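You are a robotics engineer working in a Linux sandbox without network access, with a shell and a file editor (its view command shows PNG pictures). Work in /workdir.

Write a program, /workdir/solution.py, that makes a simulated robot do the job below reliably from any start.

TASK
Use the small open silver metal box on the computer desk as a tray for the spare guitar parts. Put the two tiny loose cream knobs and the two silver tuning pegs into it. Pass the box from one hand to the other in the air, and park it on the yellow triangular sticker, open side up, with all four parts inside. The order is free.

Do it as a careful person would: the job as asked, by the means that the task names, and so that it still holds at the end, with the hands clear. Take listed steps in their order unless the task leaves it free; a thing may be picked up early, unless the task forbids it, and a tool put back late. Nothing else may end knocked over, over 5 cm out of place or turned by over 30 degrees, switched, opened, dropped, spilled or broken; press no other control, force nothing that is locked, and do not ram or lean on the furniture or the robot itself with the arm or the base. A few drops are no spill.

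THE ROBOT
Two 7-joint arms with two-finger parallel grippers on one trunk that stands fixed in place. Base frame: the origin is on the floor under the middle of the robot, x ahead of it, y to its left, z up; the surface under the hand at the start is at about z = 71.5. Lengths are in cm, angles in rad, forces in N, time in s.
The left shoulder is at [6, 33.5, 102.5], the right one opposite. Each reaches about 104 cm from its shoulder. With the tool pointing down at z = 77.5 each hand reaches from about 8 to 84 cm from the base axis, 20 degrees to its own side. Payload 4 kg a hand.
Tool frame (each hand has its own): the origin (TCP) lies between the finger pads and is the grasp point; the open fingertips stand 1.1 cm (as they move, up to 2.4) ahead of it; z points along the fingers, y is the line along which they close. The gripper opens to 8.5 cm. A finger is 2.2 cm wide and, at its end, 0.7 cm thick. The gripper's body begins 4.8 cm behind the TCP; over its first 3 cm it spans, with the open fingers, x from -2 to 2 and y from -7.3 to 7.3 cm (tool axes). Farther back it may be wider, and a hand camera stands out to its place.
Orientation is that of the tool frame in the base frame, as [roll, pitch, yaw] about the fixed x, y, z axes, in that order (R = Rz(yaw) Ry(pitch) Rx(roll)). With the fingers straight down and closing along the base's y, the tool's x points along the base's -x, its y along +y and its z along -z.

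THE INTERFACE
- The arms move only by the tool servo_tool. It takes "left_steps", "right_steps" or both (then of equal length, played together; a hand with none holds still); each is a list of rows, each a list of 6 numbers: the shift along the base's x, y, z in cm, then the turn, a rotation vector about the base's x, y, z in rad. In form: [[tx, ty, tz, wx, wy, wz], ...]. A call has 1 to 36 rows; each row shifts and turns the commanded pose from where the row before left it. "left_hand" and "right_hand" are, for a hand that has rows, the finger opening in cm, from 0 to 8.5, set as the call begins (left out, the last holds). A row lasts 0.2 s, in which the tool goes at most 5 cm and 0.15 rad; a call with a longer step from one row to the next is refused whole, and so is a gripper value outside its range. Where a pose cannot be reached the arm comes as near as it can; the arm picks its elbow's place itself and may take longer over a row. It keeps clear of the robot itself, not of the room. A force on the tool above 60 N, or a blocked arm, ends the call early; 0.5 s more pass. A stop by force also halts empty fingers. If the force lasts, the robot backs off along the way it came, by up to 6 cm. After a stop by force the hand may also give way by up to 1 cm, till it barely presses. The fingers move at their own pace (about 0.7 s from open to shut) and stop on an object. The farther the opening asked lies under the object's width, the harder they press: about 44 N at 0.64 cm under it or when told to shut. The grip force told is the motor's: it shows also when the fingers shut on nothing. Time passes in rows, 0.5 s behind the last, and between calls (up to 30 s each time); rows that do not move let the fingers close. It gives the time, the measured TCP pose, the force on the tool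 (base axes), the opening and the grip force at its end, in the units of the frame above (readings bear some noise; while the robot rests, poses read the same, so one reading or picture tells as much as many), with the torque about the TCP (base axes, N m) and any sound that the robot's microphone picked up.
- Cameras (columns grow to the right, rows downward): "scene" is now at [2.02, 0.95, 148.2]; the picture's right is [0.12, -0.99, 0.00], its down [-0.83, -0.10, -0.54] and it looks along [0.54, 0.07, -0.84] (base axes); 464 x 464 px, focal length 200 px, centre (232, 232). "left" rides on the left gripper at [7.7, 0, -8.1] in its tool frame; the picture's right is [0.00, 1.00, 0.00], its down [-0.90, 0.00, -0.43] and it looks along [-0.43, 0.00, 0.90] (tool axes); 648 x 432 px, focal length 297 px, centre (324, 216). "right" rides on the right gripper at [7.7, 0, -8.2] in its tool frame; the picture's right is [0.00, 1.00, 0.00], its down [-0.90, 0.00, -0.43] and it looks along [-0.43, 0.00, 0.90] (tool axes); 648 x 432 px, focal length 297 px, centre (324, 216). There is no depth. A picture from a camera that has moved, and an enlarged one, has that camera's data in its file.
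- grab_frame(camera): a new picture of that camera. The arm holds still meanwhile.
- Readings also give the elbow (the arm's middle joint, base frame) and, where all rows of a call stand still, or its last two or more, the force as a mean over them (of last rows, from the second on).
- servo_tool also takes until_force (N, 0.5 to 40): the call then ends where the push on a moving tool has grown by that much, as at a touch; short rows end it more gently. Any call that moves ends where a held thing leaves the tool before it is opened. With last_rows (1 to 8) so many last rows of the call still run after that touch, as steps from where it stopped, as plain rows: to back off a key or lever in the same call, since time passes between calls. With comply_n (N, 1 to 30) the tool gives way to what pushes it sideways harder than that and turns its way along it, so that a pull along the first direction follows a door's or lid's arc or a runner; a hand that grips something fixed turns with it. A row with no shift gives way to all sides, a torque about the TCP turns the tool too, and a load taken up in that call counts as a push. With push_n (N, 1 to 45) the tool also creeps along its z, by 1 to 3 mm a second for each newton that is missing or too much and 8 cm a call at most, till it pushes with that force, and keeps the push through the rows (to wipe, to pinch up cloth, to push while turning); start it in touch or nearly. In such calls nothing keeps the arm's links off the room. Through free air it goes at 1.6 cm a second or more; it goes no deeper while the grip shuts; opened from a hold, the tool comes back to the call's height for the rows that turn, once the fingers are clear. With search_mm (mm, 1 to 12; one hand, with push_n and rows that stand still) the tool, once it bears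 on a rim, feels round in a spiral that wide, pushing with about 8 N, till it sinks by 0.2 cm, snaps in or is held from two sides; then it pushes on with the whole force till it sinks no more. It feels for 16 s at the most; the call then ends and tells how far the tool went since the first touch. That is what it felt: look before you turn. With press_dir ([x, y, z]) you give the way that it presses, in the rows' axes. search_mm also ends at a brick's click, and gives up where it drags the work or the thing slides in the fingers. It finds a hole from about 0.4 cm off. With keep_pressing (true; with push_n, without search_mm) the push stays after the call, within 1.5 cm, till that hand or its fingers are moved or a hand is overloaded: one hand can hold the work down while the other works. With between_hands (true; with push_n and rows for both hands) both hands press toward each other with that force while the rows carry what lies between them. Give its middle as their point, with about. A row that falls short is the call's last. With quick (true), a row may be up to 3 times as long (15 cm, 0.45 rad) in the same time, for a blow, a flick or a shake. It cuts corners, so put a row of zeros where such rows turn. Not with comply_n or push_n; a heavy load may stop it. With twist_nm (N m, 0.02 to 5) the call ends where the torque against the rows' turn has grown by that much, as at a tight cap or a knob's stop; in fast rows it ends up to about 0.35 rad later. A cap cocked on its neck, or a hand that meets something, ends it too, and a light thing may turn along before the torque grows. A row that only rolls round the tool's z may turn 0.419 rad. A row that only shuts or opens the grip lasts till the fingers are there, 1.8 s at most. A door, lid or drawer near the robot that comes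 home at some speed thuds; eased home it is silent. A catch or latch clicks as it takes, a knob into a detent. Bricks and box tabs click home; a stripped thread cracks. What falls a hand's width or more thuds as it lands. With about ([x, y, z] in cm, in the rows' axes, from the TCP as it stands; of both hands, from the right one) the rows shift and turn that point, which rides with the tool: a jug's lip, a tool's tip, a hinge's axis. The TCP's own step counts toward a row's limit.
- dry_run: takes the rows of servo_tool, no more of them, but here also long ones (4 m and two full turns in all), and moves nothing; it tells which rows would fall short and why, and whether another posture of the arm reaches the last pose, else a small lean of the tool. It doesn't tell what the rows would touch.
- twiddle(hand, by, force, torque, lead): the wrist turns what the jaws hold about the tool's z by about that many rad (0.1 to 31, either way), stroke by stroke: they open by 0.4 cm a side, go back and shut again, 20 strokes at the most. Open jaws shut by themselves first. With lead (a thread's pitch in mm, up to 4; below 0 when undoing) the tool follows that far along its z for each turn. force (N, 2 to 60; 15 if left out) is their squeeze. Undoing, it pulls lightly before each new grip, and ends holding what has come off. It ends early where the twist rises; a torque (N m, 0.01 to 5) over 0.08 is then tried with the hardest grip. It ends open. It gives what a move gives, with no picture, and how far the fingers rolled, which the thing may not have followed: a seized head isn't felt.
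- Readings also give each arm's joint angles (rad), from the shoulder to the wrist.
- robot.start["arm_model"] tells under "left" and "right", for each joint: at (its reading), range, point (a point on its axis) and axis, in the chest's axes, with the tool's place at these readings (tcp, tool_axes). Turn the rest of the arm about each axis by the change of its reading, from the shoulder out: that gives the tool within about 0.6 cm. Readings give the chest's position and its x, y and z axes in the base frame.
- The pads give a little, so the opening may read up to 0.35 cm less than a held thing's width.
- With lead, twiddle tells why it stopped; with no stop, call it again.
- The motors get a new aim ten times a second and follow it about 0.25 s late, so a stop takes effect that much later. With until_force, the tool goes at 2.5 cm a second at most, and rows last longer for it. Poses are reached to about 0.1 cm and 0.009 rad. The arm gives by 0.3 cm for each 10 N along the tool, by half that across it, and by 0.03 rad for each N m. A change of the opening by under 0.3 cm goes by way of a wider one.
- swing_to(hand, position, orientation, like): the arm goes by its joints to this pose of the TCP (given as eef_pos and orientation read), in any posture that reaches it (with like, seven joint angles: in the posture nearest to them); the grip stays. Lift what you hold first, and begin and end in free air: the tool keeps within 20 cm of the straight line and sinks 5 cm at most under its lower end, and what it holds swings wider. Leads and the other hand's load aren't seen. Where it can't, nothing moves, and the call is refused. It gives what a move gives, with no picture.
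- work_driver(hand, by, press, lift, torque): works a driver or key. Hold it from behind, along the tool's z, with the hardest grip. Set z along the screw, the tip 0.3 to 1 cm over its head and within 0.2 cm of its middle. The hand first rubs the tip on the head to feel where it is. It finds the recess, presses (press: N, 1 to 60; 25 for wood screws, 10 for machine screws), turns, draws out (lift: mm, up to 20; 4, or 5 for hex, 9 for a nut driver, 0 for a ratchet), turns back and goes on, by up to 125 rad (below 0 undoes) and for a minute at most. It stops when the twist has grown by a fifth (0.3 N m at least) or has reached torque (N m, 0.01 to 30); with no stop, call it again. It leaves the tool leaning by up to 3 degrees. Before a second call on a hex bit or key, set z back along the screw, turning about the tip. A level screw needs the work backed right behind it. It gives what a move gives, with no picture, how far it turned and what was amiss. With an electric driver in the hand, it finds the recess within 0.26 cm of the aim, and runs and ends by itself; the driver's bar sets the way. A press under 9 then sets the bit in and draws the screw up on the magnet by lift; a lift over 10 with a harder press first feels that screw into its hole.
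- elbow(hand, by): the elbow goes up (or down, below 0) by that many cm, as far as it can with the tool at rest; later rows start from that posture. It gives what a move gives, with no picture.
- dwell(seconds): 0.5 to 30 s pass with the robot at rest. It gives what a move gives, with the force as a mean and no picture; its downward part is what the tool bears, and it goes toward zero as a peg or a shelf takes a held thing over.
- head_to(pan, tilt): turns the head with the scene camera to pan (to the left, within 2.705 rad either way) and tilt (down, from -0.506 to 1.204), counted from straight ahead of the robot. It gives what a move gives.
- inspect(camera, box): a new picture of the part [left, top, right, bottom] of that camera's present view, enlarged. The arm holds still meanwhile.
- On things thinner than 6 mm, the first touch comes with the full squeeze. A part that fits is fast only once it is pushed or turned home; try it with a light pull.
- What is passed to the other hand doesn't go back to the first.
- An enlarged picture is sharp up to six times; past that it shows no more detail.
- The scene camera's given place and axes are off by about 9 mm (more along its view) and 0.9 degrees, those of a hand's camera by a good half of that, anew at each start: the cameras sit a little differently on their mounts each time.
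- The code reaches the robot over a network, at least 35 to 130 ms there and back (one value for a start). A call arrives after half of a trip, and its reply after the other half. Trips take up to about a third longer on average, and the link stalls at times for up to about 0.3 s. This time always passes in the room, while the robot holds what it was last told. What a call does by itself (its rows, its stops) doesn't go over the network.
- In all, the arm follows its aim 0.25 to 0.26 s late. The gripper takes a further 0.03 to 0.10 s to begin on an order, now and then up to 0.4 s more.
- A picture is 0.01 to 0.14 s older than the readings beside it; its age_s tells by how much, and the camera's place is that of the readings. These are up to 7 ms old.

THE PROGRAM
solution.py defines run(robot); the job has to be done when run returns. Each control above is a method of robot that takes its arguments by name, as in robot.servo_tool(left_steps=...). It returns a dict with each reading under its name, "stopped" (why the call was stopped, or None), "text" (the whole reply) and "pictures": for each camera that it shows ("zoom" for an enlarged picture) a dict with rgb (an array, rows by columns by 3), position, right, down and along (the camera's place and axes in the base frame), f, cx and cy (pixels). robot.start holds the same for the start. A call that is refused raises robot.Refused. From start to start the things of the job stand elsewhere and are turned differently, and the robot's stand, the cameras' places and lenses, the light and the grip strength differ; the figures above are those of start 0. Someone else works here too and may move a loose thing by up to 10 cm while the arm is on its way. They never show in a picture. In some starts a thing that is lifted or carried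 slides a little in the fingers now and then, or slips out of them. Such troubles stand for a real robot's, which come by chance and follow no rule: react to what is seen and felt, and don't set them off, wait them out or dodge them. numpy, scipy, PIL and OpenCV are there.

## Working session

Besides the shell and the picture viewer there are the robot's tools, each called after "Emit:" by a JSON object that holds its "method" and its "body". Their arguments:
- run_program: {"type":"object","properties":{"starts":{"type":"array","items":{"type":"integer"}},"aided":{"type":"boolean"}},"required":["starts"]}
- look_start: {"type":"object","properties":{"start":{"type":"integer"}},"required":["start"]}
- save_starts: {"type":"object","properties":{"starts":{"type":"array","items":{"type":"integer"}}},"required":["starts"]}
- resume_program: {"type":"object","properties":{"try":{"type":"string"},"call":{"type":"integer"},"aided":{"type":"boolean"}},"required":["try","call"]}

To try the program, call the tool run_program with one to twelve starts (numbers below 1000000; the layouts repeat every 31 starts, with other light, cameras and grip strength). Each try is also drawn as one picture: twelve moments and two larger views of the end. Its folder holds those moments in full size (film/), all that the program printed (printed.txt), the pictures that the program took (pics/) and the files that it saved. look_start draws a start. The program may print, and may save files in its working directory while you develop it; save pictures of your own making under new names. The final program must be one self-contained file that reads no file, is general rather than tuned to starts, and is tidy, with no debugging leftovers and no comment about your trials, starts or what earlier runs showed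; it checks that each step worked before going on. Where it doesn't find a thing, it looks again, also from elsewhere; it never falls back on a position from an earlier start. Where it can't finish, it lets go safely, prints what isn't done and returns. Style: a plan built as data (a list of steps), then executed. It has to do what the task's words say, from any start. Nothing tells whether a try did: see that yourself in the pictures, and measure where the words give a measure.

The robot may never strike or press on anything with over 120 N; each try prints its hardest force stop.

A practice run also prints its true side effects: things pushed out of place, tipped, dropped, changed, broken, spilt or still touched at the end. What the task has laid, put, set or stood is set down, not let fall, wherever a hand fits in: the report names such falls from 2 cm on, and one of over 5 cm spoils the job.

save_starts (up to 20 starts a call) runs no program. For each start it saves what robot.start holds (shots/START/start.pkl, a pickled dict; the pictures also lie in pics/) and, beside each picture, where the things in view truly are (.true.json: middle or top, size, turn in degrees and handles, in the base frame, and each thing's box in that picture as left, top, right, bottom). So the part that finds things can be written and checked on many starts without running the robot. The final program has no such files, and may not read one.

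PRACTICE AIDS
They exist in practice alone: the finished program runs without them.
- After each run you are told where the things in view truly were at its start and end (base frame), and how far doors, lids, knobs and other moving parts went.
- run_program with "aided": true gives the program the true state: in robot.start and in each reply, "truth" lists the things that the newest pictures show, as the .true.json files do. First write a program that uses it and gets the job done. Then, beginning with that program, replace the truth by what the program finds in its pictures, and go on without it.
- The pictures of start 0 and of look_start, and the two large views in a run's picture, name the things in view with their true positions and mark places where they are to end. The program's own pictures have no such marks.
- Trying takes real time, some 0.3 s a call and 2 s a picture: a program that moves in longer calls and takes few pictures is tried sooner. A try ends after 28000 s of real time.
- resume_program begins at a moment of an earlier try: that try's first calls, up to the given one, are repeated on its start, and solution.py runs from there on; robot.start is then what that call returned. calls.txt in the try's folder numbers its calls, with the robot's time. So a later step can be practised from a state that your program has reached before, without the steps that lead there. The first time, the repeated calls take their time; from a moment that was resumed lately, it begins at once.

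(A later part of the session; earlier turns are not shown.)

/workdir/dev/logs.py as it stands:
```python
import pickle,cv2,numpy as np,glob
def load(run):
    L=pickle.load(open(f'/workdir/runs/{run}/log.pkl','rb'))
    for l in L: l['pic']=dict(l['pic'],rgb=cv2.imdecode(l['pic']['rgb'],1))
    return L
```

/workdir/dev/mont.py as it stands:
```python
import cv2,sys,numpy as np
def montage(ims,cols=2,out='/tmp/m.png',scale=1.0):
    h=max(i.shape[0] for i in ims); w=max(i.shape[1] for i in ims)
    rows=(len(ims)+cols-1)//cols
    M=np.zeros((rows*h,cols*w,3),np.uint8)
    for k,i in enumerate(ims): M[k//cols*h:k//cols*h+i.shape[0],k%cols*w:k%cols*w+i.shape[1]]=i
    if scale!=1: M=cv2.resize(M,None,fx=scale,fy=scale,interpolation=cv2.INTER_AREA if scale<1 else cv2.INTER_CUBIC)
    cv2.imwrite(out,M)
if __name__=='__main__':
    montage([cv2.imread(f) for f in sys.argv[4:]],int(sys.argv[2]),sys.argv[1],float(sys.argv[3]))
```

```bash
cd /workdir && cat src/65_look.py; cat dev/sc.py dev/x1.py dev/pre38.py dev/wd.py dev/t48.py dev/trace.py dev/fake.py
```

```text
# ---------------------------------------------------------------- looking

# Looks: the hand, the target (desk frame), the azimuth and tilt of the fingers, and the camera's distance.
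STRIP_LOOKS = [
    ("left", (9, -14, 0), 0, -15, 30), ("left", (8, -18, 0), 45, 5, 26),
    ("left", (8, -32, 0), -10, 25, 28), ("left", (8, -25, 0), -50, 5, 26),
    ("right", (8, -62, 0), 0, 0, 34), ("right", (8, -55, 0), 45, 10, 28),
    ("right", (8, -44, 0), 0, 25, 28), ("right", (8, -50, 0), -40, 5, 26),
]
RISER_LOOKS = [("right", (28, -68, 9), 0, 10, 24), ("right", (29, -73, 10), -30, 15, 22)]
WIDE_LOOKS = [
    ("right", (24, -45, 3), 0, 5, 32), ("right", (10, -75, 0), 0, 20, 28), ("right", (18, -68, 0), -10, 40, 26),
    ("left", (24, -24, 3), 0, 0, 32), ("left", (22, -6, 0), 0, 0, 28), ("left", (9, -38, 0), -30, 30, 24),
]
OVERVIEWS = [(114, 0.0, 1.0), (120, 0.3, 0.85), (126, -0.3, 0.85)]      # height of the hands, pan and tilt of the head
FOUND = {"box": 0.65, "knob": 0.68, "peg": 0.34}        # the support needed for a thing to count as found
KEPT = {"box": 0.45, "knob": 0.42, "peg": 0.27}         # and for one to count as still there
SEEN_INSIDE = 0.3                                       # and for a part against the box's metal
SEEN_HELD = 0.8                                         # and for the box in a hand


def viewpoint(body, hand, target, azimuth, tilt, distance):
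    """A posture that points the hand's camera at a target with nothing between, about as wished."""
    options = list(itertools.product((0, -15, 15, -30, 30, -50, 50, -75, 75), (0, -12, 12, 25, 40), (0, 4, 9, 16)))
    costs = np.array([abs(a) / 15 + abs(t) / 12 + d / 5 for a, t, d in options])
    tools = []
    for a, t, d in options:
        axes = aim(azimuth + a, tilt + t)
        tools.append(pose(target - axes @ (CAMERA[:3, 3] + (distance + d) * CAMERA[:3, 2]), axes))
    tools, obstacles = np.array(tools), body.obstacles(hand)
    eyes = carry(tools, [CAMERA[:3, 3]])
    sight = Obstacles(body.furniture()[1:]).distance(eyes + np.linspace(0, 0.85, 20)[:, None] * (target - eyes))
    costs += 8 * shortfall(np.maximum(sight.min(1), -0.5), 2.0)
    balls = body.balls(hand) if body.loads[hand] else hand_balls(8.5, fine=False)
    usable = (obstacles.clearance(tools, balls) > 2) & body.arms[hand].reaches(tools)
    for i in np.argsort(costs):
        routes = body.routes(hand, [tools[i]], body.other_arm(hand)) if usable[i] else ()
        if len(routes) and routes.cost.min() < 3:
            return routes.best(body.joints(hand))
    return None


class Eyes:
    """Takes pictures, and keeps what the body knows of the desk and the things true to them."""

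    def __init__(self, body):
        self.body = body
        self.mounts = dict.fromkeys(HANDS, np.zeros(6))
        self.woods = dict.fromkeys(HANDS, 0.9)
        self.latest = {}        # each hand's last whole picture

    # Pictures.

    def screens(self):
        body = self.body
        hands = [s for hand in HANDS for s in hand_solids(body.tool(hand), body.opening(hand))]
        return None if body.desk is None else Obstacles([s.within(body.desk) for s in FURNITURE[1:]] + hands)

    def snap(self, hand, target=None, radius=None):
        """A picture of a hand's camera; an enlarged one where a target is given."""
        body = self.body
        body.held()
        if target is None:
            picture = self.latest[hand] = body.call("grab_frame", camera=hand)["pictures"][hand]
        else:
            whole = View.of(self.latest[hand], hand, None)
            whole.told = body.tool(hand) @ CAMERA
            size = np.array(whole.mount(self.mounts[hand]).rgb.shape[1::-1])
            half = size / size[1] * np.clip(radius * whole.scale(target), size[1] / 10, size[1] / 2)
            middle = np.clip(whole.project(target), half, size - half)
            box = np.r_[middle - half, middle + half].round().astype(int).tolist()
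            picture = body.call("inspect", camera=hand, box=box)["pictures"]["zoom"]
        view = View.of(picture, hand, self.screens()).mount(self.mounts[hand])
        view.wood = self.woods[hand]
        return view

    def look(self, hand, target, azimuth, tilt, distance):
        """Goes to look at a place in the desk frame. Gives a list of the one view, or of none if it can't be had."""
        body = self.body
        if body.loads[hand]:
            hand = OTHER[hand]
        body.rest(OTHER[hand])
        posture = viewpoint(body, hand, carry(body.desk, target), azimuth, tilt, distance)
        if posture is None:
            return []
        body.travel(hand, posture)
        body.fingers(hand, 8.5)
        return [self.snap(hand).without(body.held())]

    def looks_at(self, place, distance):
        """Two looks at a place from different sides, by the hand that is nearer."""
        target = carry(np.linalg.inv(self.body.desk), place)
        target = ground([np.clip(target, (4, -80, 0), (32, -4, 0))])[0]
        hand = "left" if target[1] > -32 else "right"
        return [(hand, target, 30, 0, distance), (hand, target, -30, 10, distance)]

    def others(self, thing):
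        return [other for other in self.body.things if other is not thing]

    # The desk.

    def find_desk(self):
        body = self.body
        views = [View.of(picture, camera, None) for camera, picture in body.robot.start["pictures"].items()]
        for height, pan, tilt in OVERVIEWS:
            for hand in HANDS:
                body.line(hand, shifted(body.tool(hand), max(height - body.tool(hand)[2, 3], 0) * UP), step=3)
            body.call("head_to", pan=pan, tilt=tilt)
            views += [View.of(body.call("grab_frame", camera="scene")["pictures"]["scene"], "scene", None)]
            views += [self.snap(hand) for hand in HANDS]
            desk, _ = locate_desk(views, pose((45, 45, DESK_HEIGHT)), *WIDE_SEARCH)
            desk, clearness = locate_desk([view for view in views if view.hand in HANDS], desk, *ROUGH_SEARCH)
            if clearness > 0.35:
                body.desk, body.doubt = desk, 1.5
                for view in views[-2:]:
                    view.screens = self.screens()
                return views[-2:]
        raise Trouble("the desk was not found")

    def survey(self):
        """Finds the desk, sets both hand cameras on its grain, and finds the sticker and the things."""
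        body = self.body
        views = self.find_desk() if body.desk is None else []
        for look in STRIP_LOOKS:
            views += self.look(*look)
        heights = []
        for hand in HANDS:
            own = [view for view in views if view.hand == hand]
            self.mounts[hand], height = calibrate(own, body.desk)
            heights.append(height)
            grid = plane_grid(body.desk, (1, 16), (-70, -1), 0, 1.0)
            self.woods[hand] = float(np.nanmedian(mosaic(own, [view.warmth() for view in own], grid)))
            for view in own:
                view.wood = self.woods[hand]
        desk = shifted(body.desk, (np.mean(heights) - body.desk[2, 3]) * UP)
        for search in (ROUGH_SEARCH, FINE_SEARCH):
            desk, clearness = locate_desk(views, desk, *search)
        if clearness < 0.35:
            raise Trouble("the desk's edges are not where they seemed to be")
        body.desk, body.doubt, body.things = desk, 0.0, []
        self.pick_out("box", views, upright=True)
        riser = [view for look in RISER_LOOKS for view in self.look(*look)]
        for kind, seen in (("knob", riser), ("knob", riser), ("peg", views), ("peg", views)):
            self.pick_out(kind, seen, upright=True)
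        looks = iter(WIDE_LOOKS)
        while (sticker := locate_sticker([view.without(body.things) for view in views], desk)) is None:
            look = next(looks, None)
            if look is None:
                raise Trouble("the sticker was not found")
            views += self.look(*look)
        body.sticker = sticker

    # The things.

    def pick_out(self, kind, views, upright=False, zoom=None, near=None):
        """Adds the likeliest new thing of a kind that the views show, and gives it. The hand `zoom` looks closer."""
        body, found = self.body, []
        views = [view.without(body.things) for view in views]
        spots = pale_spots(views, body.desk, kind) if views else ()
        for spot in [spot for spot in spots if near is None or np.linalg.norm((spot - near)[:2]) < STRAY + 2][:5]:
            closer = []
            if zoom and kind != "box" and views[-1].shows(np.array([spot + UP]))[0]:
                closer = [self.snap(zoom, spot + UP, 4).without(body.things)]
            seeds = resting(kind, spot, RESTS[kind][:1 if upright else None])
            thing, score = fit(views + closer, kind, seeds, 2.0 if kind == "box" else 1.0)
            thing.views = views + closer
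            doubts = sum(np.linalg.norm(thing.place - missed.place) < 1 for missed in body.missing(kind))
            found.append((score * 0.9 ** doubts, thing))
            if found[-1][0] > 1.45 * FOUND[kind]:
                break
        score, thing = max(found, key=lambda entry: entry[0], default=(0, None))
        if score < FOUND[kind]:
            return None
        body.things.append(thing)
        return thing

    def pick_out_inside(self, kind, box):
        """Looks into the box for a part that has fallen in, and tells whether there is one."""
        body = self.body
        views = [self.snap(view.hand, box.place + UP, 7).without(self.others(box) + body.stowed(box))
                 for look in self.looks_at(box.place, 22) for view in self.look(*look)]
        found = [fit(views, kind, resting(kind, carry(box.frame, (x, y, FLOOR)), RESTS[kind]), 1.3)
                 for x in (-3.8, -1.3, 1.3, 3.8) for y in (-1.1, 1.1)]
        part, score = max(found, key=lambda entry: entry[1] * inside(box, entry[0]))
        if score < SEEN_INSIDE or not inside(box, part):
            return False
        body.things.append(part)
        body.stow(part, box)
        return True

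    def search(self, kind):
        """Looks for a missing thing round its last places, then all over the desk. Gives None if it lies in the box."""
        body, missed = self.body, self.body.missing(kind)[:2]
        looks = STRIP_LOOKS[4:] + RISER_LOOKS + WIDE_LOOKS + STRIP_LOOKS[:4]
        rounds = [(looks[i:i + 2], None) for i in range(0, len(looks), 2)]
        if missed:
            rounds.sort(key=lambda entry: np.linalg.norm(carry(body.desk, entry[0][0][1]) - missed[0].place))
            rounds = [(self.looks_at(thing.place, 30), thing.place) for thing in missed] + rounds
        for hand in HANDS:
            body.rise(hand, 10)
        for number, (pair, near) in enumerate(rounds):
            views = [view for look in pair for view in self.look(*look)]
            thing = views and self.pick_out(kind, views, zoom=views[-1].hand, near=near)
            if thing:
                if kind == "box" and missed and thing.frame[:3, 0] @ missed[0].frame[:3, 0] < 0:
                    thing.frame = thing.frame @ pose(axes=about_z(180))
                return thing
            for box in body.known("box") if missed and number == len(missed) else ():
                if np.linalg.norm((missed[0].place - box.place)[:2]) < STRAY and self.pick_out_inside(kind, box):
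                    return None
        raise Trouble(f"the {kind} was not found")

    def find(self, kind):
        """The box, or the next part of a kind to be taken; None if that turns out to lie in the box."""
        thing = max(self.body.known(kind), key=lambda thing: thing.place[1], default=None)
        return thing if thing and (thing.views or self.confirm(thing)) else self.search(kind)

    def check(self, hand, thing):
        """Tells whether a thing is still there, and corrects its place or counts it as lost; None if it is hidden."""
        body, kind = self.body, thing.kind
        view = self.snap(hand) if kind == "box" else self.snap(hand, carry(thing.frame, UP), 4)
        if view.shows(carry(thing.frame, CLOUDS[kind][0][0]) + 0.3 * UP).mean() < 0.3:
            return None
        view = view.without([other for other in self.others(thing) if kind != "box" or not inside(thing, other)])
        seeds = nudges(thing.frame, [0], (0, -8, 8), pivot=carry(thing.frame, UP))
        seen, score = fit([view], kind, list(seeds), 1.2)
        if score < KEPT[kind]:
            body.lose(thing)
            return False
        unmoved = np.linalg.norm(carry(seen.frame, UP) - carry(thing.frame, UP)) < 0.7
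        thing.views = (thing.views[-8:] if unmoved else []) + [view]
        thing.frame = fit(thing.views, kind, [seen.frame], 0.3)[0].frame
        return True

    def confirm(self, thing, hand=None):
        """Checks a thing from where a hand is; if that shows too little, from other places."""
        there = self.check(hand, thing) if hand else None
        for look in reversed(self.looks_at(thing.place, 28 if thing.kind == "box" else 22)):
            for view in self.look(*look) if there is None else ():
                there = self.check(view.hand, thing)
        return there is not False

    def check_box_in(self, holder):
        """Corrects the box's place between the pads, where it may have slid or turned, by the other hand's camera."""
        load, tool = self.body.loads[holder], self.body.tool(holder)
        freedom = {"axes": tool[:3, [0, 2]].T, "spin": tool[:3, 1], "pivot": carry(tool, (0, 0, tip_reach(load.width) - 1))}
        seeds = nudges(tool @ load.frame, [0], range(-28, 29, 7), **freedom)
        seen, score = fit([self.snap(OTHER[holder])], "box", list(seeds), 2.5, **freedom)
        if score > SEEN_HELD:
            load.frame = np.linalg.inv(tool) @ seen.frame
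            load.up = load.frame[:3, 2]

    def check_stowed(self, hand, part, box):
        """Looks whether a part lies where it was let go, and keeps the view if it shows that."""
        view = self.snap(hand, carry(part.frame, UP), 4).without(self.body.stowed(box))
        part.views = [view] if fit([view], part.kind, [part.frame], 0.3)[1] > SEEN_INSIDE else []


def tip_tool(P,az,t,fl):
    A=aim(az,t,fl); r=np.radians(t); return pose(P+1.1*(np.cos(r)*about_z(az)[:,0]+np.sin(r)*UP)-2.4*A[:,2],A)
def along2(a,b,n):
    s,t=gap(a,b); k=np.linspace(0,1,n)[:,None]; T=np.tile(a,(n,1,1)); T[:,:3,3]+=k*s; T[:,:3,:3]=Rotation.from_rotvec(k*t).as_matrix()@a[:3,:3]; return T
def scoop(b,h,tool,O,balls):
    level=unit(-tool[:3,2]*(1,1,0)); side=np.cross(level,UP); first=shifted(tool,1.5*level+.1*UP); tips=carry(first,(0,0,2.4))
    ends=[pose(tips+back*level+s*side+up*UP,Rotation.from_rotvec(np.radians(turn)*side+np.radians(yaw)*UP).as_matrix())@shifted(first,-tips)
          for back,s,up,turn,yaw in itertools.product((1.5,3,4.5,6),(-1.5,0,1.5),(.4,1.2),(0,6,12,18),(0,))]
    T=np.array([along2(first,e,5) for e in ends]); room=O.clearance(T.reshape(-1,4,4),balls).reshape(-1,5)
    wr=O.clearance(T.reshape(-1,4,4),np.array([(0,0,-b.arms[h].wrist,6.5)])).reshape(-1,5)
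    m=np.minimum(room[:,1:].min(1),.4)*3+np.minimum(room[:,-1],1.5)+.5*np.minimum(wr.min(1),2)
    i=m.argmax(); return [ends[i],T[i,2],first,tool],room[i],wr[i]

def setup(robot):
    job=Job(robot); b=job.body; b.desk=DESK; job.eyes.mounts=MOUNTS; job.eyes.woods=WOODS; return job,b,job.eyes
def probes(b):
    M=b.desk@MONITOR; out=[]; F=b.furniture()+TRUNK; OF=Obstacles(F[:4]+F[5:]); bl=hand_balls(1.2)
    for y,az,t,d,z in[(14,-52,66,1.6,10.3),(13,-55,72,2.6,10.3),(12.2,-56,76,2.8,10.4)]:
        T=tip_tool(carry(M,(d,y,z)),az,t,1)
        out.append(('right','screen',scoop(b,'right',T,OF,bl)[0]+[shifted(T,2.2*about_z(az)[:,0])]))
    for t in(72,80):
        T=tip_tool(carry(b.desk,(5,-33,0)),-70,t,1); out.append(('left','desk',[shifted(T,9*UP),shifted(T,-.3*UP)]))
    return out
def _run(robot):
    job,b,e=setup(robot); M=b.desk@MONITOR
    b.things=[Thing('box',b.desk@pose((14,-7,0),about_z(54))),Thing('peg',b.desk@pose((5.2,-46.8,0))),Thing('peg',b.desk@pose((12.5,-23.7,0)))]
    F=b.furniture()
    for h,name,C in probes(b):
        b.rest(OTHER[h]); b.fingers(h,1.2); A=C[0]
        r=b.routes(h,[A]); print(name,len(r),b.obstacles(h).clearance(A,b.balls(h)))
        if not len(r): continue
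        try:
            Q=r.first; room=9
            for B in C: Q,ok=b.arms[h].follow(Q,B,12); room=np.minimum(room,b.arms[h].gaps(Q,HAND_BODY,Obstacles(F))[1].min(1)-9*(b.arms[h].slack(Q)<.05))
            b.travel(h,r.first[np.argmax(np.minimum(room,3)-.2*r.costs_from(b.joints(h)))]); done=[]
            for B in C:
                short=b.feel(h,B,.25,2)
                if short>.45: break
                done.append(B)
            T=b.tool(h); bl=hand_balls(b.opening(h))
            c=[Obstacles([s]).clearance(T,bl) for s in F]; i=int(np.argmin(c)); k=np.argmin(Obstacles([F[i]]).distance(carry(T,bl[:,:3]))-bl[:,3])
            print(name,'short %.2f'%short,'tip',carry(np.linalg.inv(M if name=='screen' else b.desk)@T,(0,0,2.4)),'model %.2f'%c[i],i,bl[k],'F',b.state[h+'_contact_force'],b.state[h+'_torque'],'links %.1f'%b.arms[h].gaps(b.joints(h),HAND_BODY,Obstacles(F))[1].min())
            e.snap(h)
            for B in done[::-1]: b.line(h,B,.8)
        except Trouble as tr: print(tr)
DESK=np.array([[0.9999939076577904, 0.003490651415223735, 0.0, 40.05712805242274], [-0.003490651415223735, 0.9999939076577904, 0.0, 40.12765105592236], [0.0, 0.0, 1.0, 71.50186698346457], [0.0, 0.0, 0.0, 1.0]])
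MOUNTS={h:np.array(v) for h,v in {'left': [0.05529265177913632, -0.17606425791426833, 0.738904752790169, -0.002100042758002433, 0.0031790565765765252, 0.008814321197682582], 'right': [-0.4979393058662896, 0.18373751508012587, -0.2426642331457521, 0.006116986324274101, 0.007462313890977188, -0.0017863854857512332]}.items()}
WOODS={'left': 0.8937758505344391, 'right': 0.8969798292982039}
exec(open('fake.py').read().split("if __name__")[0])
def world(n):
    r=Robot(n); j=Job(r); b=j.body; T=r.T; g=lambda n:[t for t in T if t['name']==n]
    m=g('wireless microphone')[0]['centre']; b.desk=pose((m[0]-8.2,m[1]+40.4,71.5))
    t=g('open pedal shell')[0]; box=Thing('box',pose((*t['centre'][:2],71.5),about_z(t['yaw']+90)),[1])
    pegs=[Thing('peg',pose((*t['centre'][:2],71.5),about_z(t['yaw'])),[1]) for t in g('spare tuning peg')]
    knobs=[Thing('knob',b.desk@pose(p),[1]) for p in[(30.3,-74.4,9.9),(29.8,-76.1,9.9)]]
    b.things=[box]+pegs+knobs; t=g('triangle sticker')[0]; b.sticker=np.array([*t['centre'][:2],71.5])-1.5*about_z(t['yaw'])[:,1]
    return j,b,j.planner
def L(b,p): return carry(np.linalg.inv(b.desk),p)
ANY=lambda h,l:(Routes(np.zeros((1,7)),np.zeros((1,7)),np.zeros(1)),0)
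def feas(b,p,t,hands=HANDS):
    for g in p.clear_grasps(t):
        ps=[backed(g.tool,8),g.tool]
        for h in hands:
            if b.arms[h].reaches(np.array(ps)).all() and len(b.routes(h,ps)):
                lf=p.lift(t,g)
                if lf and len(b.routes(h,ps+[shifted(g.tool,lf[-1])])): return g
exec(open('wd.py').read()); exec(open('sc.py').read())
j,b,p=world(int(sys.argv[1])); print(b.desk[:3,3],b.arms['right'].wrist)
F=b.furniture()+TRUNK; O=Obstacles(F); OF=Obstacles(F[:4]+F[5:])
wide=np.vstack([HAND_BODY,finger_balls(2.2)]); h='right'; arm=b.arms[h]
for y in(7,8.2,10,12,14,17,19):
  row=[]
  for x in(0,1,2,3,4,5):
    P=carry(b.desk@MONITOR,(x,y,9.9+.9))
    if O.distance(P)<.6: row.append(' '*22); continue
    C=[(az,t,1) for az in range(-70,-30,5) for t in(54,60,63,66,69,72,74)]
    T=np.array([tip_tool(P-.5*UP,*c) for c in C]); c=OF.clearance(T,wide); best=(-9,)
    for i in np.argsort(-c):
        if c[i]<best[0]: break
        q=arm.postures(T[i])
        if len(q) and arm.gaps(q,HAND_BODY,O)[1].min(1).max()*.5+.2>best[0]:
            W,room,wr=scoop(b,h,T[i],OF,wide); l=9
            for w in W[::-1]: q,ok=arm.follow(q,w,8); l=np.minimum(l,arm.gaps(q,HAND_BODY,O)[1].min(1)-9*(arm.slack(q)<.05))
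            l=l.max(); best=max(best,(min(c[i],room.min(),room[-1]-.6,l*.5+.2),l,C[i],room[-1]))
    row.append(f'{best[0]:4.1f} L{best[1]:4.1f} {best[2][0]:3d},{best[2][1]} e{best[3]:3.1f} ')
  print(f'{y:4}',''.join(row))


import pickle, time as _time, sys as _sys
_f=open('trace.txt','w',buffering=1); _print=print; LOG=[]; _job=[]; _n=[0]; _truth=[None]; _sc=[]
def print(*a,**k):
    _print(*a,**k,file=_f)
    if not str(a[0]).startswith('  '): _print(*a,**k)
np.set_printoptions(precision=2,suppress=True,linewidth=170)
NAMES={'open pedal shell':'box','spare guitar knob':'knob','spare tuning peg':'peg'}
def _L(p):
    d=_job[0].body.desk; return p if d is None else carry(np.linalg.inv(d),p)
_call=Body.call
def _traced(self,control,**k):
    try: r=_call(self,control,**k)
    except Trouble:
        print('  REFUSED',control,k.get('hand'),np.array(k.get('like',0)),'from',self.joints(k.get('hand','left'))); raise
    _n[0]+=1
    if r.get('pictures') and 'truth' in r: _truth[0]=r['truth']
    if 'left_eef_pos' in r:
        h=k.get('hand') or('left' if 'left_steps' in k else 'right'); T=self.tool(h)
        snd=[v for kk,v in r.items() if 'sound' in kk or 'heard' in kk]
        print(f"    #{_n[0]} t{r['time_s']} {control[:5]} {h[0]} {_L(T[:3,3])} az{heading(T[:3,2]):.0f} t{np.degrees(np.arccos(min(1,-T[2,2]))):.0f} w{r[h+'_width']} F{np.linalg.norm(r[h+'_contact_force']):.1f} {snd or ''} {'STOP '+str(r['stopped'])[-60:] if r['stopped'] else ''}")
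    return r
Body.call=_traced
_snap=Eyes.snap
def _sn(s,hand,*a):
    v=_snap(s,hand,*a); b=s.body
    fr=_sys._getframe(1); tag=fr.f_code.co_name
    LOG.append(dict(n=_n[0],tag=tag,cam=hand,zoom=bool(a),focal=v.focal,centre=v.centre,told=v.told,truth=_truth[0],desk=b.desk,
        things=[(t.kind,t.frame) for t in b.things],contents=[(t.kind,t.frame) for t in b.contents],loads={h:l and(l.thing.kind,l.frame,l.width) for h,l in b.loads.items()},
        st={k:x for k,x in b.state.items() if k not in('pictures','text','truth','arm_model')}))
    return v
Eyes.snap=_sn
_fit=fit
def fit(*a,**k):
    r=_fit(*a,**k); _sc.append((round(float(r[1]),2),r[0])); return r
def _err(t,seen=None):
    c=[x for l in LOG[::-1] for x in(l['truth'] or []) if NAMES.get(x['name'])==t.kind] if seen else [x for x in _truth[0] or [] if NAMES.get(x['name'])==t.kind]
    if not c: return ''
    bl=t.balls(); P=carry(t.frame,bl[:,:3]); mid=carry(t.frame,(0,0,{'box':1.8,'knob':.9,'peg':1.5}[t.kind]))
    x=min(c,key=lambda x:np.linalg.norm(mid-x['centre'])); dy=heading(t.frame[:3,0])-x['yaw']-(90 if t.kind=='box' else 0); m=180 if t.kind=='box' else 360
    return f"err{mid-x['centre']}"+('' if t.kind=='knob' else f" yaw{(dy+m/2)%m-m/2:.0f}")+f" lean{lean(t.frame):.0f}/{x['tilt']}"
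def _wrap(name,show):
    f=getattr(Eyes,name)
    def g(s,*a,**k):
        n=len(_sc); t0=_time.process_time(); r=f(s,*a,**k); print(f'  {name} #{_n[0]}',[x[0] for x in _sc[n:]],show(s,r,[x[1] for x in _sc[n:]],*a),f'{_time.process_time()-t0:.0f}s'); return r
    setattr(Eyes,name,g)
_wrap('pick_out',lambda s,r,F,kind,*a:f'{kind} '+(f'{_L(r.place)} {_err(r,1)}' if r else 'NONE '+str([_L(t.place).round() for t in F])))
_wrap('pick_out_inside',lambda s,r,F,kind,*a:f'{kind} {r}')
_wrap('check',lambda s,r,F,h,t:f'{t.kind} {r} {_L(t.place)} {_err(t)}')
_wrap('check_box_in',lambda s,r,F,h:f'{F[0].kind} moved{(np.linalg.inv(LOG[-1]["loads"][h][1])@np.linalg.inv(s.body.tool(h))@F[0].frame)[:3,3]} {_err(F[0])}')
_wrap('check_stowed',lambda s,r,F,h,t,b:f'{t.kind} seen={bool(t.views)} {carry(np.linalg.inv(b.frame),t.place)} {_err(t)}')
def _sv(s,r,F):
    m=[t['centre'] for t in s.body.robot.start.get('truth',[]) if t['name']=='wireless microphone']
    return f"desk {s.body.desk[:3,3]} yaw{heading(s.body.desk[:3,0]):.1f} true {m and(m[0][0]-8.2,m[0][1]+40.4)} sticker {_L(s.body.sticker)} {s.mounts} {s.woods}"
_wrap('survey',_sv)
_ji=Job.__init__
def _j(s,r): _ji(s,r); _job.append(s)
Job.__init__=_j
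_run=run
def run(robot):
    try: _run(robot)
    finally:
        print('cpu',round(_time.process_time()),'sim',_job[0].body.state['time_s']); _f.close(); e=_job[0].eyes
        pickle.dump(dict(log=LOG,mounts=e.mounts,woods=e.woods,desk=e.body.desk),open('log.pkl','wb'))
"""kinematic stand-in: runs the job offline with truth from shots"""
import sys,pickle,time,json,types
import glob
for f in sorted(glob.glob('/workdir/src/[1-6]*.py')): exec(compile(open(f).read(),f,'exec'))
np.set_printoptions(precision=1,suppress=True,linewidth=170)
def truth(s):
    T={}
    for c in['scene','left','right']:
        for t in json.load(open(f'/workdir/shots/{s}/pics/000_{c}.true.json'))['things']: T[(t['name'],tuple(t['centre']))]=t
    return list(T.values())
def desc(T):
    z=T[:3,2]; return f"az{heading(z):4.0f} t{np.degrees(np.arccos(min(1,-z[2]))):2.0f}{'F' if T[2,0]>.01 else ' '}"
VERB=False
class Robot:
    class Refused(Exception): pass
    def __init__(s,n):
        s.start=pickle.load(open(f'/workdir/shots/{n}/start.pkl','rb')); s.st=dict(s.start); s.T=truth(n); s.arms={h:Arm(s.start,h) for h in HANDS}; s.t=0; s.n=0; s.shut=1.; s.track=[]
    def set(s,h,q):
        T=s.arms[h].forward(q)[0][0]; s.st=dict(s.st); s.n+=1
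        s.st.update({h+'_joint angles':list(q),h+'_eef_pos':T[:3,3],h+'_orientation':Rotation.from_matrix(T[:3,:3]).as_euler('xyz'),'stopped':None})
        b=s.body; l=b.loads[h]
        s.hi=max(getattr(s,'hi',0),T[2,3]); s.back=min(getattr(s,'back',99),T[0,3])
        if l: s.track.append((l.thing.kind,carry(np.linalg.inv(b.desk)@T,l.frame[:3,3])))
        if VERB: print(f'   {s.t:5.0f} {h[0]}',carry(np.linalg.inv(b.desk),T[:3,3]),desc(T),q,f'clr{s.arms[h].clearance(q,b.balls(h),b.obstacles(h))[0]:.1f}',l.thing.kind if l else '')
        return s.st
    def swing_to(s,hand,position,orientation,like):
        s.t+=1+2.9*np.abs(np.array(like)-s.st[hand+'_joint angles']).max(); return s.set(hand,np.array(like))
    def servo_tool(s,**k):
        h='left' if 'left_steps' in k else 'right'; q=np.array(s.st[h+'_joint angles']); T=s.arms[h].forward(q)[0][0]
        for r in k[h+'_steps']:
            T=pose(T[:3,3]+r[:3],Rotation.from_rotvec(r[3:]).as_matrix()@T[:3,:3]); q=s.arms[h].follow(q,T)[0][0]; s.t+=.2
        s.t+=.5; o=s.set(h,q)
        if h+'_hand' in k: o[h+'_width']=k[h+'_hand'] or s.shut
        return o
RealEyes=Eyes
class Eyes(RealEyes):
    def __init__(s,body): RealEyes.__init__(s,body); body.robot.body=body
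    def snap(s,hand,*a): return types.SimpleNamespace(hand=hand,without=lambda t:types.SimpleNamespace(hand=hand))
    def survey(s):
        b=s.body; T=b.robot.T; g=lambda n:[t for t in T if t['name']==n]
        m=g('wireless microphone')[0]['centre']; b.desk=pose((m[0]-8.2,m[1]+40.4,71.5))
        for h in HANDS: b.line(h,shifted(b.tool(h),UP*(114-b.tool(h)[2,3])),step=3)
        b.doubt=1.5
        for v in STRIP_LOOKS:
            if not s.look(*v): print('no view',v)
        b.doubt=0
        for v in RISER_LOOKS:
            if not s.look(*v): print('no view',v)
        t=g('open pedal shell')[0]; box=Thing('box',pose((*t['centre'][:2],71.5),about_z(t['yaw']+90)),[1])
        pegs=[Thing('peg',pose((*t['centre'][:2],71.5),about_z(t['yaw'])),[1]) for t in g('spare tuning peg')]
        knobs=[Thing('knob',b.desk@pose(p),[1]) for p in[(30.3,-74.4,9.9),(29.8,-76.1,9.9)]]
        b.things=[box]+pegs+knobs; t=g('triangle sticker')[0]; b.sticker=np.array([*t['centre'][:2],71.5])-1.5*about_z(t['yaw'])[:,1]
        print(f'  survey t{b.robot.t:.0f} cpu{time.process_time()-T0:.0f}')
    def check(s,h,t): t.views=[1]; return True
    def check_box_in(s,*a): pass
    def check_stowed(s,h,p,b): p.views=[1]
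exec(open('/workdir/src/80_job.py').read())
_co=Job.close_on
def co(self,hand,thing,tool,grip):
    self.body.robot.shut=grip.width; print(f'  {hand[0]} takes {thing.kind} w{grip.width} {desc(tool)}',end=';'); _co(self,hand,thing,tool,grip)
Job.close_on=co
_lg=Job.let_go
def lg(self,hand,o):
    t=self.body.loads[hand].thing; _lg(self,hand,o); r=self.body.robot; loc=np.linalg.inv(self.body.desk if t.kind=='box' else self.body.known('box')[0].frame)@t.frame
    tr=np.array([p for k,p in r.track]); r.track=[]; G=Obstacles(CLEAR_GROUND).distance(tr)
    print(f' > {desc(self.body.tool(hand))} {loc[:3,3]} yaw{heading(loc[:3,0]):.0f} lean{lean(loc):.0f} away{G.mean():.1f}/{G.max():.1f} t{r.t:.0f} n{r.n} cpu{time.process_time()-T0:.0f}',flush=True)
Job.let_go=lg
_p=print
def print(*a,**k):
    if a and str(a[0]).startswith('the box stands'): return
    _p(*a,**k)
if __name__=='__main__':
    VERB='-v' in sys.argv
    for n in[int(a) for a in sys.argv[1:] if a!='-v']:
        T0=time.process_time(); print('start',n); r=Robot(n); run(r); print(f'  END {n} t{r.t:.0f} hi{r.hi:.0f} back{r.back:.0f} cpu{time.process_time()-T0:.0f}')
```

```bash
cd /workdir && ls runs | tail -30; for s in 36 42; do echo == $s; grep -v '^    #' runs/009_start$s/trace.txt | cut -c1-210; done
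```

```text
003_start0
004_start0
005_start0
006_start1
006_start2
006_start3
006_start5
007_start1
007_start10
007_start16
007_start24
007_start3
007_start4
008_start16
009_start31
009_start33
009_start36
009_start37
009_start38
009_start39
009_start40
009_start42
009_start43
009_start44
009_start45
009_start51
010_start38
011_start38
== 36
  pick_out #26 [1.25] box [  2.68 -40.02   0.  ] err[-0.1  0.   0. ] yaw-0 lean0/0 4s
  pick_out #33 [0.47, 1.17] knob [ 30.   -75.95   9.9 ] err[-0.11  0.08  0.  ] lean0/0 1s
  pick_out #33 [0.47, 1.26] knob [ 30.5  -74.24   9.9 ] err[-0.11  0.08  0.  ] lean0/0 1s
  pick_out #33 [0.45, 0.22, 0.46, 0.46, 0.22] peg [  6.84 -52.8    0.  ] err[-0.09  0.1   0.  ] yaw-0 lean0/0 12s
  pick_out #33 [0.45, 0.22, 0.22, 0.66] peg [ 10.56 -83.71   1.3 ] err[  3.52 -30.82   1.3 ] yaw99 lean0/0 8s
  survey #33 [1.25, 0.47, 1.17, 0.47, 1.26, 0.45, 0.22, 0.46, 0.46, 0.22, 0.45, 0.22, 0.22, 0.66] desk [39.96 40.03 71.5 ] yaw-0.2 true (40.0, 40.0) sticker [13.84 -6.8   0.1 ] {'left': array([ 0.27, -1.08,  0.
  check #37 [1.39, 1.24] box True [  2.69 -40.01   0.  ] err[-0.09  0.01  0.  ] yaw-0 lean0/0 1s
  check_box_in #47 [1.1] box moved[ 0.31 -0.    0.01] err[-0.2  -0.19 -0.08] yaw-0 lean1/0 0s
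  check_box_in #53 [0.87] box moved[-0.61  0.   -0.42] err[ 0.27  0.27 -0.39] yaw-0 lean1/0 0s
  check #66 [1.22, 1.22] box True [13.51 -7.1   0.1 ] err[-0.16 -0.02  0.  ] yaw-0 lean0/0 0s
  check #72 [0.98, 1.17] knob True [ 30.51 -74.26   9.9 ] err[-0.09  0.07  0.  ] lean0/0 0s
  check #87 [1.3, 1.19] box True [13.52 -7.01  0.1 ] err[-0.15  0.07  0.  ] yaw-0 lean0/0 0s
  check_stowed #92 [0.27] knob seen=False [-3.92 -0.01  0.48] err[-0.07 -0.05  0.08] lean8/0 0s
  check #93 [1.35, 1.22] box True [13.53 -6.98  0.1 ] err[-0.14  0.1   0.  ] yaw0 lean0/0 0s
  check #98 [1.35, 1.35] knob True [ 30.01 -75.92   9.9 ] err[-0.1  0.1  0. ] lean0/0 0s
  check #102 [1.31, 1.33] knob True [ 30.02 -75.94   9.9 ] err[-0.09  0.08  0.  ] lean0/0 0s
  check #121 [1.18, 1.21] box True [13.53 -6.97  0.1 ] err[-0.14  0.11  0.  ] yaw0 lean0/0 1s
  check_stowed #126 [0.52] knob seen=True [-1.89  0.09  0.4 ] err[-0.06 -0.1   0.01] lean0/0 0s
  check #127 [1.21, 1.21] box True [13.52 -6.98  0.1 ] err[-0.15  0.1   0.  ] yaw0 lean0/0 1s
  check #137 [0.53, 0.46] peg True [  6.89 -52.84   0.  ] err[-0.04  0.07  0.  ] yaw1 lean0/0 1s
  check #153 [1.11, 1.19] box True [13.52 -6.99  0.1 ] err[-0.15  0.09  0.  ] yaw0 lean0/0 1s
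  check_stowed #158 [0.3] peg seen=True [3.32 0.03 0.4 ] err[-0.16 -0.22  0.01] yaw-0 lean0/0 0s
  check #159 [1.15, 1.17] box True [13.51 -6.99  0.1 ] err[-0.15  0.09  0.  ] yaw0 lean0/0 1s
trouble in 'put the second peg into the box': no way to take the peg
  pick_out #172 [0.19, 0.21, 0.13] peg NONE [array([ 23., -78.,   9.]), array([ 13., -82.,   1.]), array([  5., -83.,   3.])] 8s
  pick_out #184 [0.28, 0.84] peg [  5.1  -17.89   0.  ] err[-0.21  0.02  0.  ] yaw-1 lean0/0 4s
  check #187 [0.79, 0.79] peg True [  5.12 -17.92   0.  ] err[-0.18 -0.01  0.  ] yaw-0 lean0/0 1s
  check #197 [1.3, 1.18] box True [13.51 -7.02  0.1 ] err[-0.16  0.06  0.  ] yaw0 lean0/0 1s
  check_stowed #202 [0.5] peg seen=True [0.63 0.02 0.4 ] err[0.2  0.13 0.01] yaw-2 lean0/0 0s
  check #203 [1.28, 1.17] box True [13.51 -7.02  0.1 ] err[-0.16  0.06  0.  ] yaw0 lean0/0 1s
  check #210 [1.06, 1.15] box True [13.48 -7.03  0.1 ] err[-0.18  0.05  0.  ] yaw0 lean0/0 1s
  pick_out #212 [0.24, 0.32] knob NONE [array([ 22., -13.,   4.]), array([12., -2.,  1.])] 2s
the box stands on the sticker with all four parts in it
cpu 176 sim 515.2
== 42
  pick_out #25 [1.16] box [  7.71 -30.48   0.  ] err[ 0.06 -0.07  0.  ] yaw1 lean0/0 5s
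  pick_out #31 [0.49, 1.2] knob [ 29.98 -76.06   9.9 ] err[-0.03 -0.13  0.  ] lean0/0 1s
  pick_out #31 [0.49, 1.2] knob [ 30.5  -74.34   9.9 ] err[-0.01 -0.12  0.  ] lean0/0 1s
  pick_out #31 [0.17, 0.48, 0.49, 0.46, 0.47] peg [ 12.88 -17.53   0.  ] err[ 0.07 -0.04  0.  ] yaw-0 lean0/0 15s
  pick_out #31 [0.17, 0.46, 0.47, 0.18, 0.18] peg [  5.03 -41.18   0.  ] err[-0.06 -0.07  0.  ] yaw0 lean0/0 11s
  survey #31 [1.16, 0.49, 1.2, 0.49, 1.2, 0.17, 0.48, 0.49, 0.46, 0.47, 0.17, 0.46, 0.47, 0.18, 0.18] desk [35.06 39.93 71.5 ] yaw-0.2 true (35.0, 40.0) sticker [ 7.63 -5.15  0.1 ] {'left': array([ 0.13,  0.43,
  check #36 [1.28, 1.28] box True [  7.93 -31.59   0.  ] err[-0.33  1.81  0.  ] yaw-0 lean0/0 0s
  check #38 [1.31, 1.32] box True [  8.32 -33.52   0.  ] err[ 0.06 -0.12  0.  ] yaw-0 lean0/0 0s
  check #40 [1.26, 1.29] box True [  8.33 -33.5    0.  ] err[ 0.07 -0.1   0.  ] yaw-0 lean0/0 0s
  check_box_in #52 [1.29] box moved[-0.04 -0.   -0.17] err[-0.02 -0.07 -0.11] yaw-1 lean0/0 0s
  check_box_in #58 [0.8] box moved[ 0.81  0.   -0.36] err[ 0.58  0.6  -0.48] yaw-1 lean1/0 0s
  check #72 [1.15, 1.15] box True [ 8.07 -4.52  0.1 ] err[ 0.11 -0.02  0.  ] yaw0 lean0/0 0s
  check #78 [1.08, 1.14] knob True [ 30.48 -74.34   9.9 ] err[-0.02 -0.11  0.  ] lean0/0 0s
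  check #94 [1.37, 1.17] box True [ 8.04 -4.49  0.1 ] err[0.08 0.01 0.  ] yaw1 lean0/0 0s
  check_stowed #99 [0.16] knob seen=False [-3.89 -0.09  0.49] err[0.05 0.02 0.08] lean8/0 0s
  check #100 [1.35, 1.22] box True [ 8.04 -4.48  0.1 ] err[0.08 0.02 0.  ] yaw1 lean0/0 1s
  check #106 [1.38, 1.35] knob True [ 29.89 -75.98   9.9 ] err[-0.12 -0.06  0.  ] lean0/0 0s
  check #110 [1.37, 1.36] knob True [ 29.91 -75.99   9.9 ] err[-0.1  -0.07  0.  ] lean0/0 0s
  check #131 [1.25, 1.22] box True [ 8.02 -4.55  0.1 ] err[ 0.06 -0.05  0.  ] yaw1 lean0/0 1s
  check_stowed #136 [0.29] knob seen=False [-1.78 -0.08  0.4 ] err[-0.09 -0.13  0.01] lean0/0 0s
  check #137 [1.3, 1.23] box True [ 8.04 -4.51  0.1 ] err[ 0.08 -0.01  0.  ] yaw0 lean0/0 1s
  check #143 [0.82, 0.53] peg True [ 12.9  -17.54   0.  ] err[ 0.1  -0.06  0.  ] yaw-0 lean0/0 1s
  check #151 [1.2, 1.21] box True [ 8.03 -4.52  0.1 ] err[ 0.08 -0.02  0.  ] yaw0 lean0/0 1s
  check_stowed #156 [0.49] peg seen=True [ 3.4 -0.1  0.4] err[-0.39  0.01  0.01] yaw-4 lean0/0 0s
  check #157 [1.16, 1.21] box True [ 8.02 -4.54  0.1 ] err[ 0.06 -0.04  0.  ] yaw0 lean0/0 1s
  check #163 [0.74, 0.49] peg True [  5.06 -41.18   0.  ] err[-0.02 -0.07  0.  ] yaw0 lean0/0 1s
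  check #177 [1.03, 1.18] box True [ 8.04 -4.53  0.1 ] err[ 0.08 -0.03  0.  ] yaw0 lean0/0 1s
  check #191 [0.84, 0.84] peg True [  9.04 -26.16   0.  ] err[ 0.11 -0.17  0.  ] yaw-0 lean0/0 0s
trouble in 'put the second peg into the box': the peg was stopped above the box's floor
  check #196 [1.13, 1.13] box True [ 8.06 -4.52  0.1 ] err[ 0.1  -0.02  0.  ] yaw0 lean0/0 0s
  check #199 [0.66, 0.72] peg True [  9.02 -26.08   0.  ] err[ 0.08 -0.08  0.  ] yaw-2 lean0/0 0s
  check #208 [1.27, 1.2] box True [ 8.06 -4.55  0.1 ] err[ 0.1  -0.05  0.  ] yaw0 lean0/0 0s
  check_stowed #213 [0.4] peg seen=True [ 0.59 -0.05  0.4 ] err[0.08 0.15 0.01] yaw-2 lean0/0 0s
  check #214 [1.3, 1.22] box True [ 8.07 -4.55  0.1 ] err[ 0.11 -0.05  0.  ] yaw0 lean0/0 1s
  check #221 [1.04, 1.16] box True [ 8.07 -4.55  0.1 ] err[ 0.11 -0.05  0.  ] yaw0 lean0/0 1s
  pick_out #223 [0.17, 0.38] knob NONE [array([  6., -10.,   0.]), array([5., 0., 1.])] 2s
  pick_out #225 [0.17, 0.39] knob NONE [array([  6., -10.,   0.]), array([5., 0., 1.])] 2s
the box stands on the sticker with all four parts in it
cpu 170 sim 490.2
```

```bash
cd /workdir && cat dev/ds2.py; sed -n 1,41p dev/ds.py; grep -h 'pick_out' runs/009_start*/trace.txt | grep ' peg ' | cut -c1-150 | head -60
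```

```text
"""views of runs logged by trace.py"""
exec(open('/workdir/dev/ds.py').read())
def views2(run,nums=None,tags=None):
    d=glob.glob(f'/workdir/runs/{run}')[0]; P=pickle.load(open(d+'/log.pkl','rb')); V=[]
    F=sorted(f for f in glob.glob(d+'/pics/*.png') if 'scene' not in f and '/000_' not in f); assert len(F)==len(P['log'])
    for l,f in zip(P['log'],F):
        if nums and l['n'] not in nums or tags and l['tag'] not in tags: continue
        rgb=cv2.imread(f)[...,::-1].copy()
        st=l['st']; sol=[s.within(P['desk']) for s in FURNITURE[1:]]
        for h in HANDS: sol+=hand_solids(tool_of(st,h),st[h+'_width'])
        v=View(rgb,l['focal'],l['centre'],l['told'],l['cam'],Obstacles(sol)).mount(P['mounts'][l['cam']]); v.wood=P['woods'][l['cam']]
        v.n=l['n']; v.tag=l['tag']; v.truth=l['truth'] or []; v.things=true_things(v.truth); v.desk=P['desk']; v.st=st; v.log=l; v.belief=[Thing(k,f) for k,f in l['things']]; V.append(v)
    return V
def label(im,s): cv2.putText(im,s,(5,20),0,.6,(255,255,0),2); return im
"""dataset helpers: logged pictures as calibrated views"""
import sys,pickle,time,json,types,os,glob
for f in sorted(glob.glob('/workdir/src/[1-6]*.py')): exec(compile(open(f).read(),f,'exec'))
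from logs import load
from mont import montage
np.set_printoptions(precision=2,suppress=True,linewidth=170)
NAMES={'open pedal shell':'box','spare guitar knob':'knob','spare tuning peg':'peg'}
def true_things(truth):
    out=[]
    for t in truth:
        k=NAMES.get(t['name'])
        if k: out.append(Thing(k,pose((*t['centre'][:2],t['foot_top_z'][0]),about_z(t['yaw']+(90 if k=='box' else 0))))); out[-1].tilt=t['tilt']
    return out
def tool_of(st,h): return pose(st[h+'_eef_pos'],Rotation.from_euler('xyz',st[h+'_orientation']).as_matrix())
def views(run):
    L=load(run); f=f'/workdir/runs/{run}/cal.pkl'; V=[]
    for l in L:
        st=l['st']; sol=[s.within(l['desk']) for s in FURNITURE[1:]]
        for h in HANDS: sol+=hand_solids(tool_of(st,h),st[h+'_width'])
        v=View.of(l['pic'],l['cam'],Obstacles(sol)); v.tag=l['tag']; v.truth=l['truth']; v.things=true_things(l['truth']); v.desk=l['desk']; v.st=st; v.run=run; V.append(v)
    if not os.path.exists(f):
        cal={h:calibrate([v for v in V if v.hand==h and v.tag in('up','survey')],V[-1].desk) for h in HANDS}; pickle.dump(cal,open(f,'wb')); print(run,cal)
    cal=pickle.load(open(f,'rb'))
    for v in V: v.mount(cal[v.hand][0])
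    G=plane_grid(V[0].desk,(1,16),(-70,-1),0,1.)
    for h in HANDS:
        w=np.median(np.concatenate([v.sample(v.warmth(),G)[v.shows(G)] for v in V if v.hand==h and v.tag=='survey']))
        for v in V:
            if v.hand==h: v.wood=float(w)
    return V
def dots(v,t,col=(0,255,0),im=None,step=.12):
    im=v.rgb[...,::-1].copy() if im is None else im
    for p in v.project(carry(t.frame,contour(t,v.eye,step)[0])):
        if np.abs(p).max()<3000: cv2.circle(im,(p*16).astype(int),12,col,-1,cv2.LINE_AA,4)
    return im
def draw(v,solids,col=(0,255,0),im=None):
    im=v.rgb[...,::-1].copy() if im is None else im
    for s in solids:
        p=v.project(outline_points(s))
        if np.abs(p).max()<5000: cv2.polylines(im,[(cv2.convexHull(p.astype(np.float32))*16).astype(np.int32)],True,col,1,cv2.LINE_AA,4)
    return im
  pick_out #35 [0.68] peg [  5.12 -20.14   0.  ] err[0.02 0.16 0.01] yaw0 lean0/0 4s
  pick_out #35 [0.17, 0.51] peg [ 10.05 -49.17   0.  ] err[0.05 0.13 0.01] yaw-0 lean0/0 5s
  pick_out #193 [0.55] peg [ 10.06 -26.46   0.  ] err[0.06 0.14 0.01] yaw-1 lean0/0 3s
  pick_out #210 [0.62] peg [  9.3  -26.15   0.  ] err[0.1  0.15 0.01] yaw-1 lean0/0 3s
  pick_out #236 [0.13] peg NONE [array([3., 1., 1.])] 2s
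  pick_out #32 [0.16, 0.58] peg [  8.67 -56.12   0.  ] err[0.03 0.08 0.  ] yaw1 lean0/0 5s
  pick_out #32 [0.16, 0.62] peg [  5.56 -11.42   0.  ] err[0.18 0.08 0.  ] yaw-0 lean0/0 4s
  pick_out #33 [0.45, 0.22, 0.46, 0.46, 0.22] peg [  6.84 -52.8    0.  ] err[-0.09  0.1   0.  ] yaw-0 lean0/0 12s
  pick_out #33 [0.45, 0.22, 0.22, 0.66] peg [ 10.56 -83.71   1.3 ] err[  3.52 -30.82   1.3 ] yaw99 lean0/0 8s
  pick_out #172 [0.19, 0.21, 0.13] peg NONE [array([ 23., -78.,   9.]), array([ 13., -82.,   1.]), array([  5., -83.,   3.])] 8s
  pick_out #184 [0.28, 0.84] peg [  5.1  -17.89   0.  ] err[-0.21  0.02  0.  ] yaw-1 lean0/0 4s
  pick_out #34 [0.49, 0.44, 0.14, 0.2, 0.15] peg [  7.05 -13.25   0.  ] err[0.05 0.05 0.01] yaw0 lean0/0 9s
  pick_out #34 [0.44, 0.14, 0.2, 0.15, 0.12] peg [  9.05 -54.11   0.  ] err[-0.05 -0.01  0.01] yaw-2 lean0/0 10s
  pick_out #182 [0.21] peg NONE [array([12., -1.,  2.])] 3s
  pick_out #35 [0.24, 0.39, 0.57] peg [  4.36 -21.32   0.  ] err[0.04 0.09 0.  ] yaw-0 lean0/0 8s
  pick_out #35 [0.24, 0.39, 0.11, 0.31, 0.09] peg [  5.27 -46.89   0.  ] err[-0.04  0.02  0.  ] yaw-1 lean0/0 9s
  pick_out #374 [0.23, 0.17, 0.35] peg [11.76 -2.25  1.38] err[-3.07  5.29 -1.2 ] yaw-55 lean113/0 9s
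  pick_out #381 [0.16, 0.35, 0.16] peg NONE [array([ 1., -1.,  1.]), array([12., -3.,  1.]), array([5., 1., 1.])] 8s
  pick_out #390 [0.46, 0.37, 0.29, 0.0, 0.28] peg [ 13.32 -85.01   2.68] err[  7.33 -39.39   0.6 ] yaw-176 lean113/0 7s
  pick_out #398 [0.22] peg NONE [array([ 22., -80.,   9.])] 3s
  pick_out #407 [0.35, 0.15, 0.16] peg NONE [array([12., -3.,  1.]), array([6., 1., 1.]), array([ 1., -1.,  1.])] 8s
  pick_out #418 [0.55] peg [ 5.29 -0.43  2.35] err[-7.58  6.97 -1.02] yaw13 lean156/0 2s
  pick_out #433 [0.15, 0.35, 0.13] peg NONE [array([-1.,  0.,  2.]), array([12., -2.,  1.]), array([ 2., -1.,  1.])] 9s
  pick_out #441 [0.21] peg NONE [array([ 23., -78.,   9.])] 3s
  pick_out #451 [0.22, 0.2, 0.22, 0.32] peg NONE [array([-0.,  0.,  1.]), array([9., 1., 1.]), array([5., 0., 2.]), array([ 20., -29.,   4.])] 10s
  pick_out #460 [0.42, 0.32, 0.36, 0.0, 0.46] peg [ 25.55 -36.57   4.38] err[21.66 10.19  2.3 ] yaw-66 lean113/0 8s
  pick_out #481 [0.38, 0.28] peg [ 23.71 -39.1    4.38] err[17.06  7.57  2.3 ] yaw124 lean113/0 6s
  pick_out #503 [0.4, 0.2, 0.23] peg [ 23.58 -37.56   4.38] err[16.93  9.36  2.3 ] yaw-66 lean113/0 8s
  pick_out #523 [0.39] peg [ 23.58 -37.05   4.38] err[16.93  9.89  2.3 ] yaw-67 lean113/0 3s
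  pick_out #34 [0.21, 0.52] peg [  7.99 -27.4    0.  ] err[-0.05 -0.   -0.  ] yaw0 lean0/0 6s
  pick_out #34 [0.21, 0.42, 0.42, 0.36, 0.19] peg [ 10.09 -58.3    0.  ] err[-0.06 -0.01 -0.  ] yaw-1 lean0/0 11s
  pick_out #189 [0.62] peg [  6.64 -24.72   0.  ] err[-0.08 -0.12 -0.  ] yaw1 lean0/0 3s
  pick_out #205 [0.62] peg [  6.65 -24.6    0.  ] err[-0.08  0.01 -0.  ] yaw4 lean0/0 4s
  pick_out #32 [0.16, 0.45, 0.46, 0.2, 0.18] peg [  7.83 -49.24   0.  ] err[-0.09 -0.24 -0.  ] yaw3 lean0/0 12s
  pick_out #32 [0.16, 0.45, 0.2, 0.18, 0.15] peg [  4.66 -35.38   0.  ] err[-0.01 -0.17 -0.  ] yaw0 lean0/0 13s
  pick_out #201 [0.21, 0.22] peg NONE [array([3., 1., 1.]), array([12.,  1.,  1.])] 6s
  pick_out #31 [0.17, 0.48, 0.49, 0.46, 0.47] peg [ 12.88 -17.53   0.  ] err[ 0.07 -0.04  0.  ] yaw-0 lean0/0 15s
  pick_out #31 [0.17, 0.46, 0.47, 0.18, 0.18] peg [  5.03 -41.18   0.  ] err[-0.06 -0.07  0.  ] yaw0 lean0/0 11s
  pick_out #35 [0.16, 0.58] peg [ 11.53 -18.23   0.  ] err[0.03 0.07 0.01] yaw0 lean0/0 5s
  pick_out #35 [0.16, 0.48, 0.15, 0.08, 0.49] peg [  5.77 -52.39   0.  ] err[-0.04  0.01  0.01] yaw-1 lean0/0 11s
  pick_out #190 [0.55] peg [  8.28 -12.31   0.  ] err[ 0.08  0.09 -0.09] yaw-2 lean0/3 3s
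  pick_out #218 [0.16, 0.21] peg NONE [array([-1.,  1.,  1.]), array([ 1., -6.,  1.])] 6s
  pick_out #36 [0.22, 0.53] peg [  7.36 -16.28   0.  ] err[-0.04  0.12  0.  ] yaw-0 lean0/0 4s
  pick_out #36 [0.22, 0.5] peg [  2.33 -65.71   0.  ] err[-0.14  0.11  0.  ] yaw-2 lean0/0 5s
  pick_out #36 [0.2, 0.42, 0.5] peg [  8.99 -60.53   0.  ] err[-0.01  0.07  0.  ] yaw2 lean0/0 8s
  pick_out #36 [0.2, 0.42, 0.07, 0.35, 0.2] peg [  9.84 -17.17   0.  ] err[-0.06  0.13  0.  ] yaw2 lean0/0 9s
  pick_out #178 [0.65] peg [ 11.64 -68.53   0.  ] err[0.04 0.07 0.  ] yaw2 lean0/0 3s
  pick_out #32 [0.17, 0.44, 0.45, 0.43, 0.15] peg [ 12.68 -17.28   0.  ] err[0.08 0.02 0.01] yaw-1 lean0/0 12s
  pick_out #32 [0.17, 0.43, 0.15, 0.44, 0.22] peg [ 11.33 -55.42   0.  ] err[ 0.03 -0.02  0.01] yaw-1 lean0/0 11s
```

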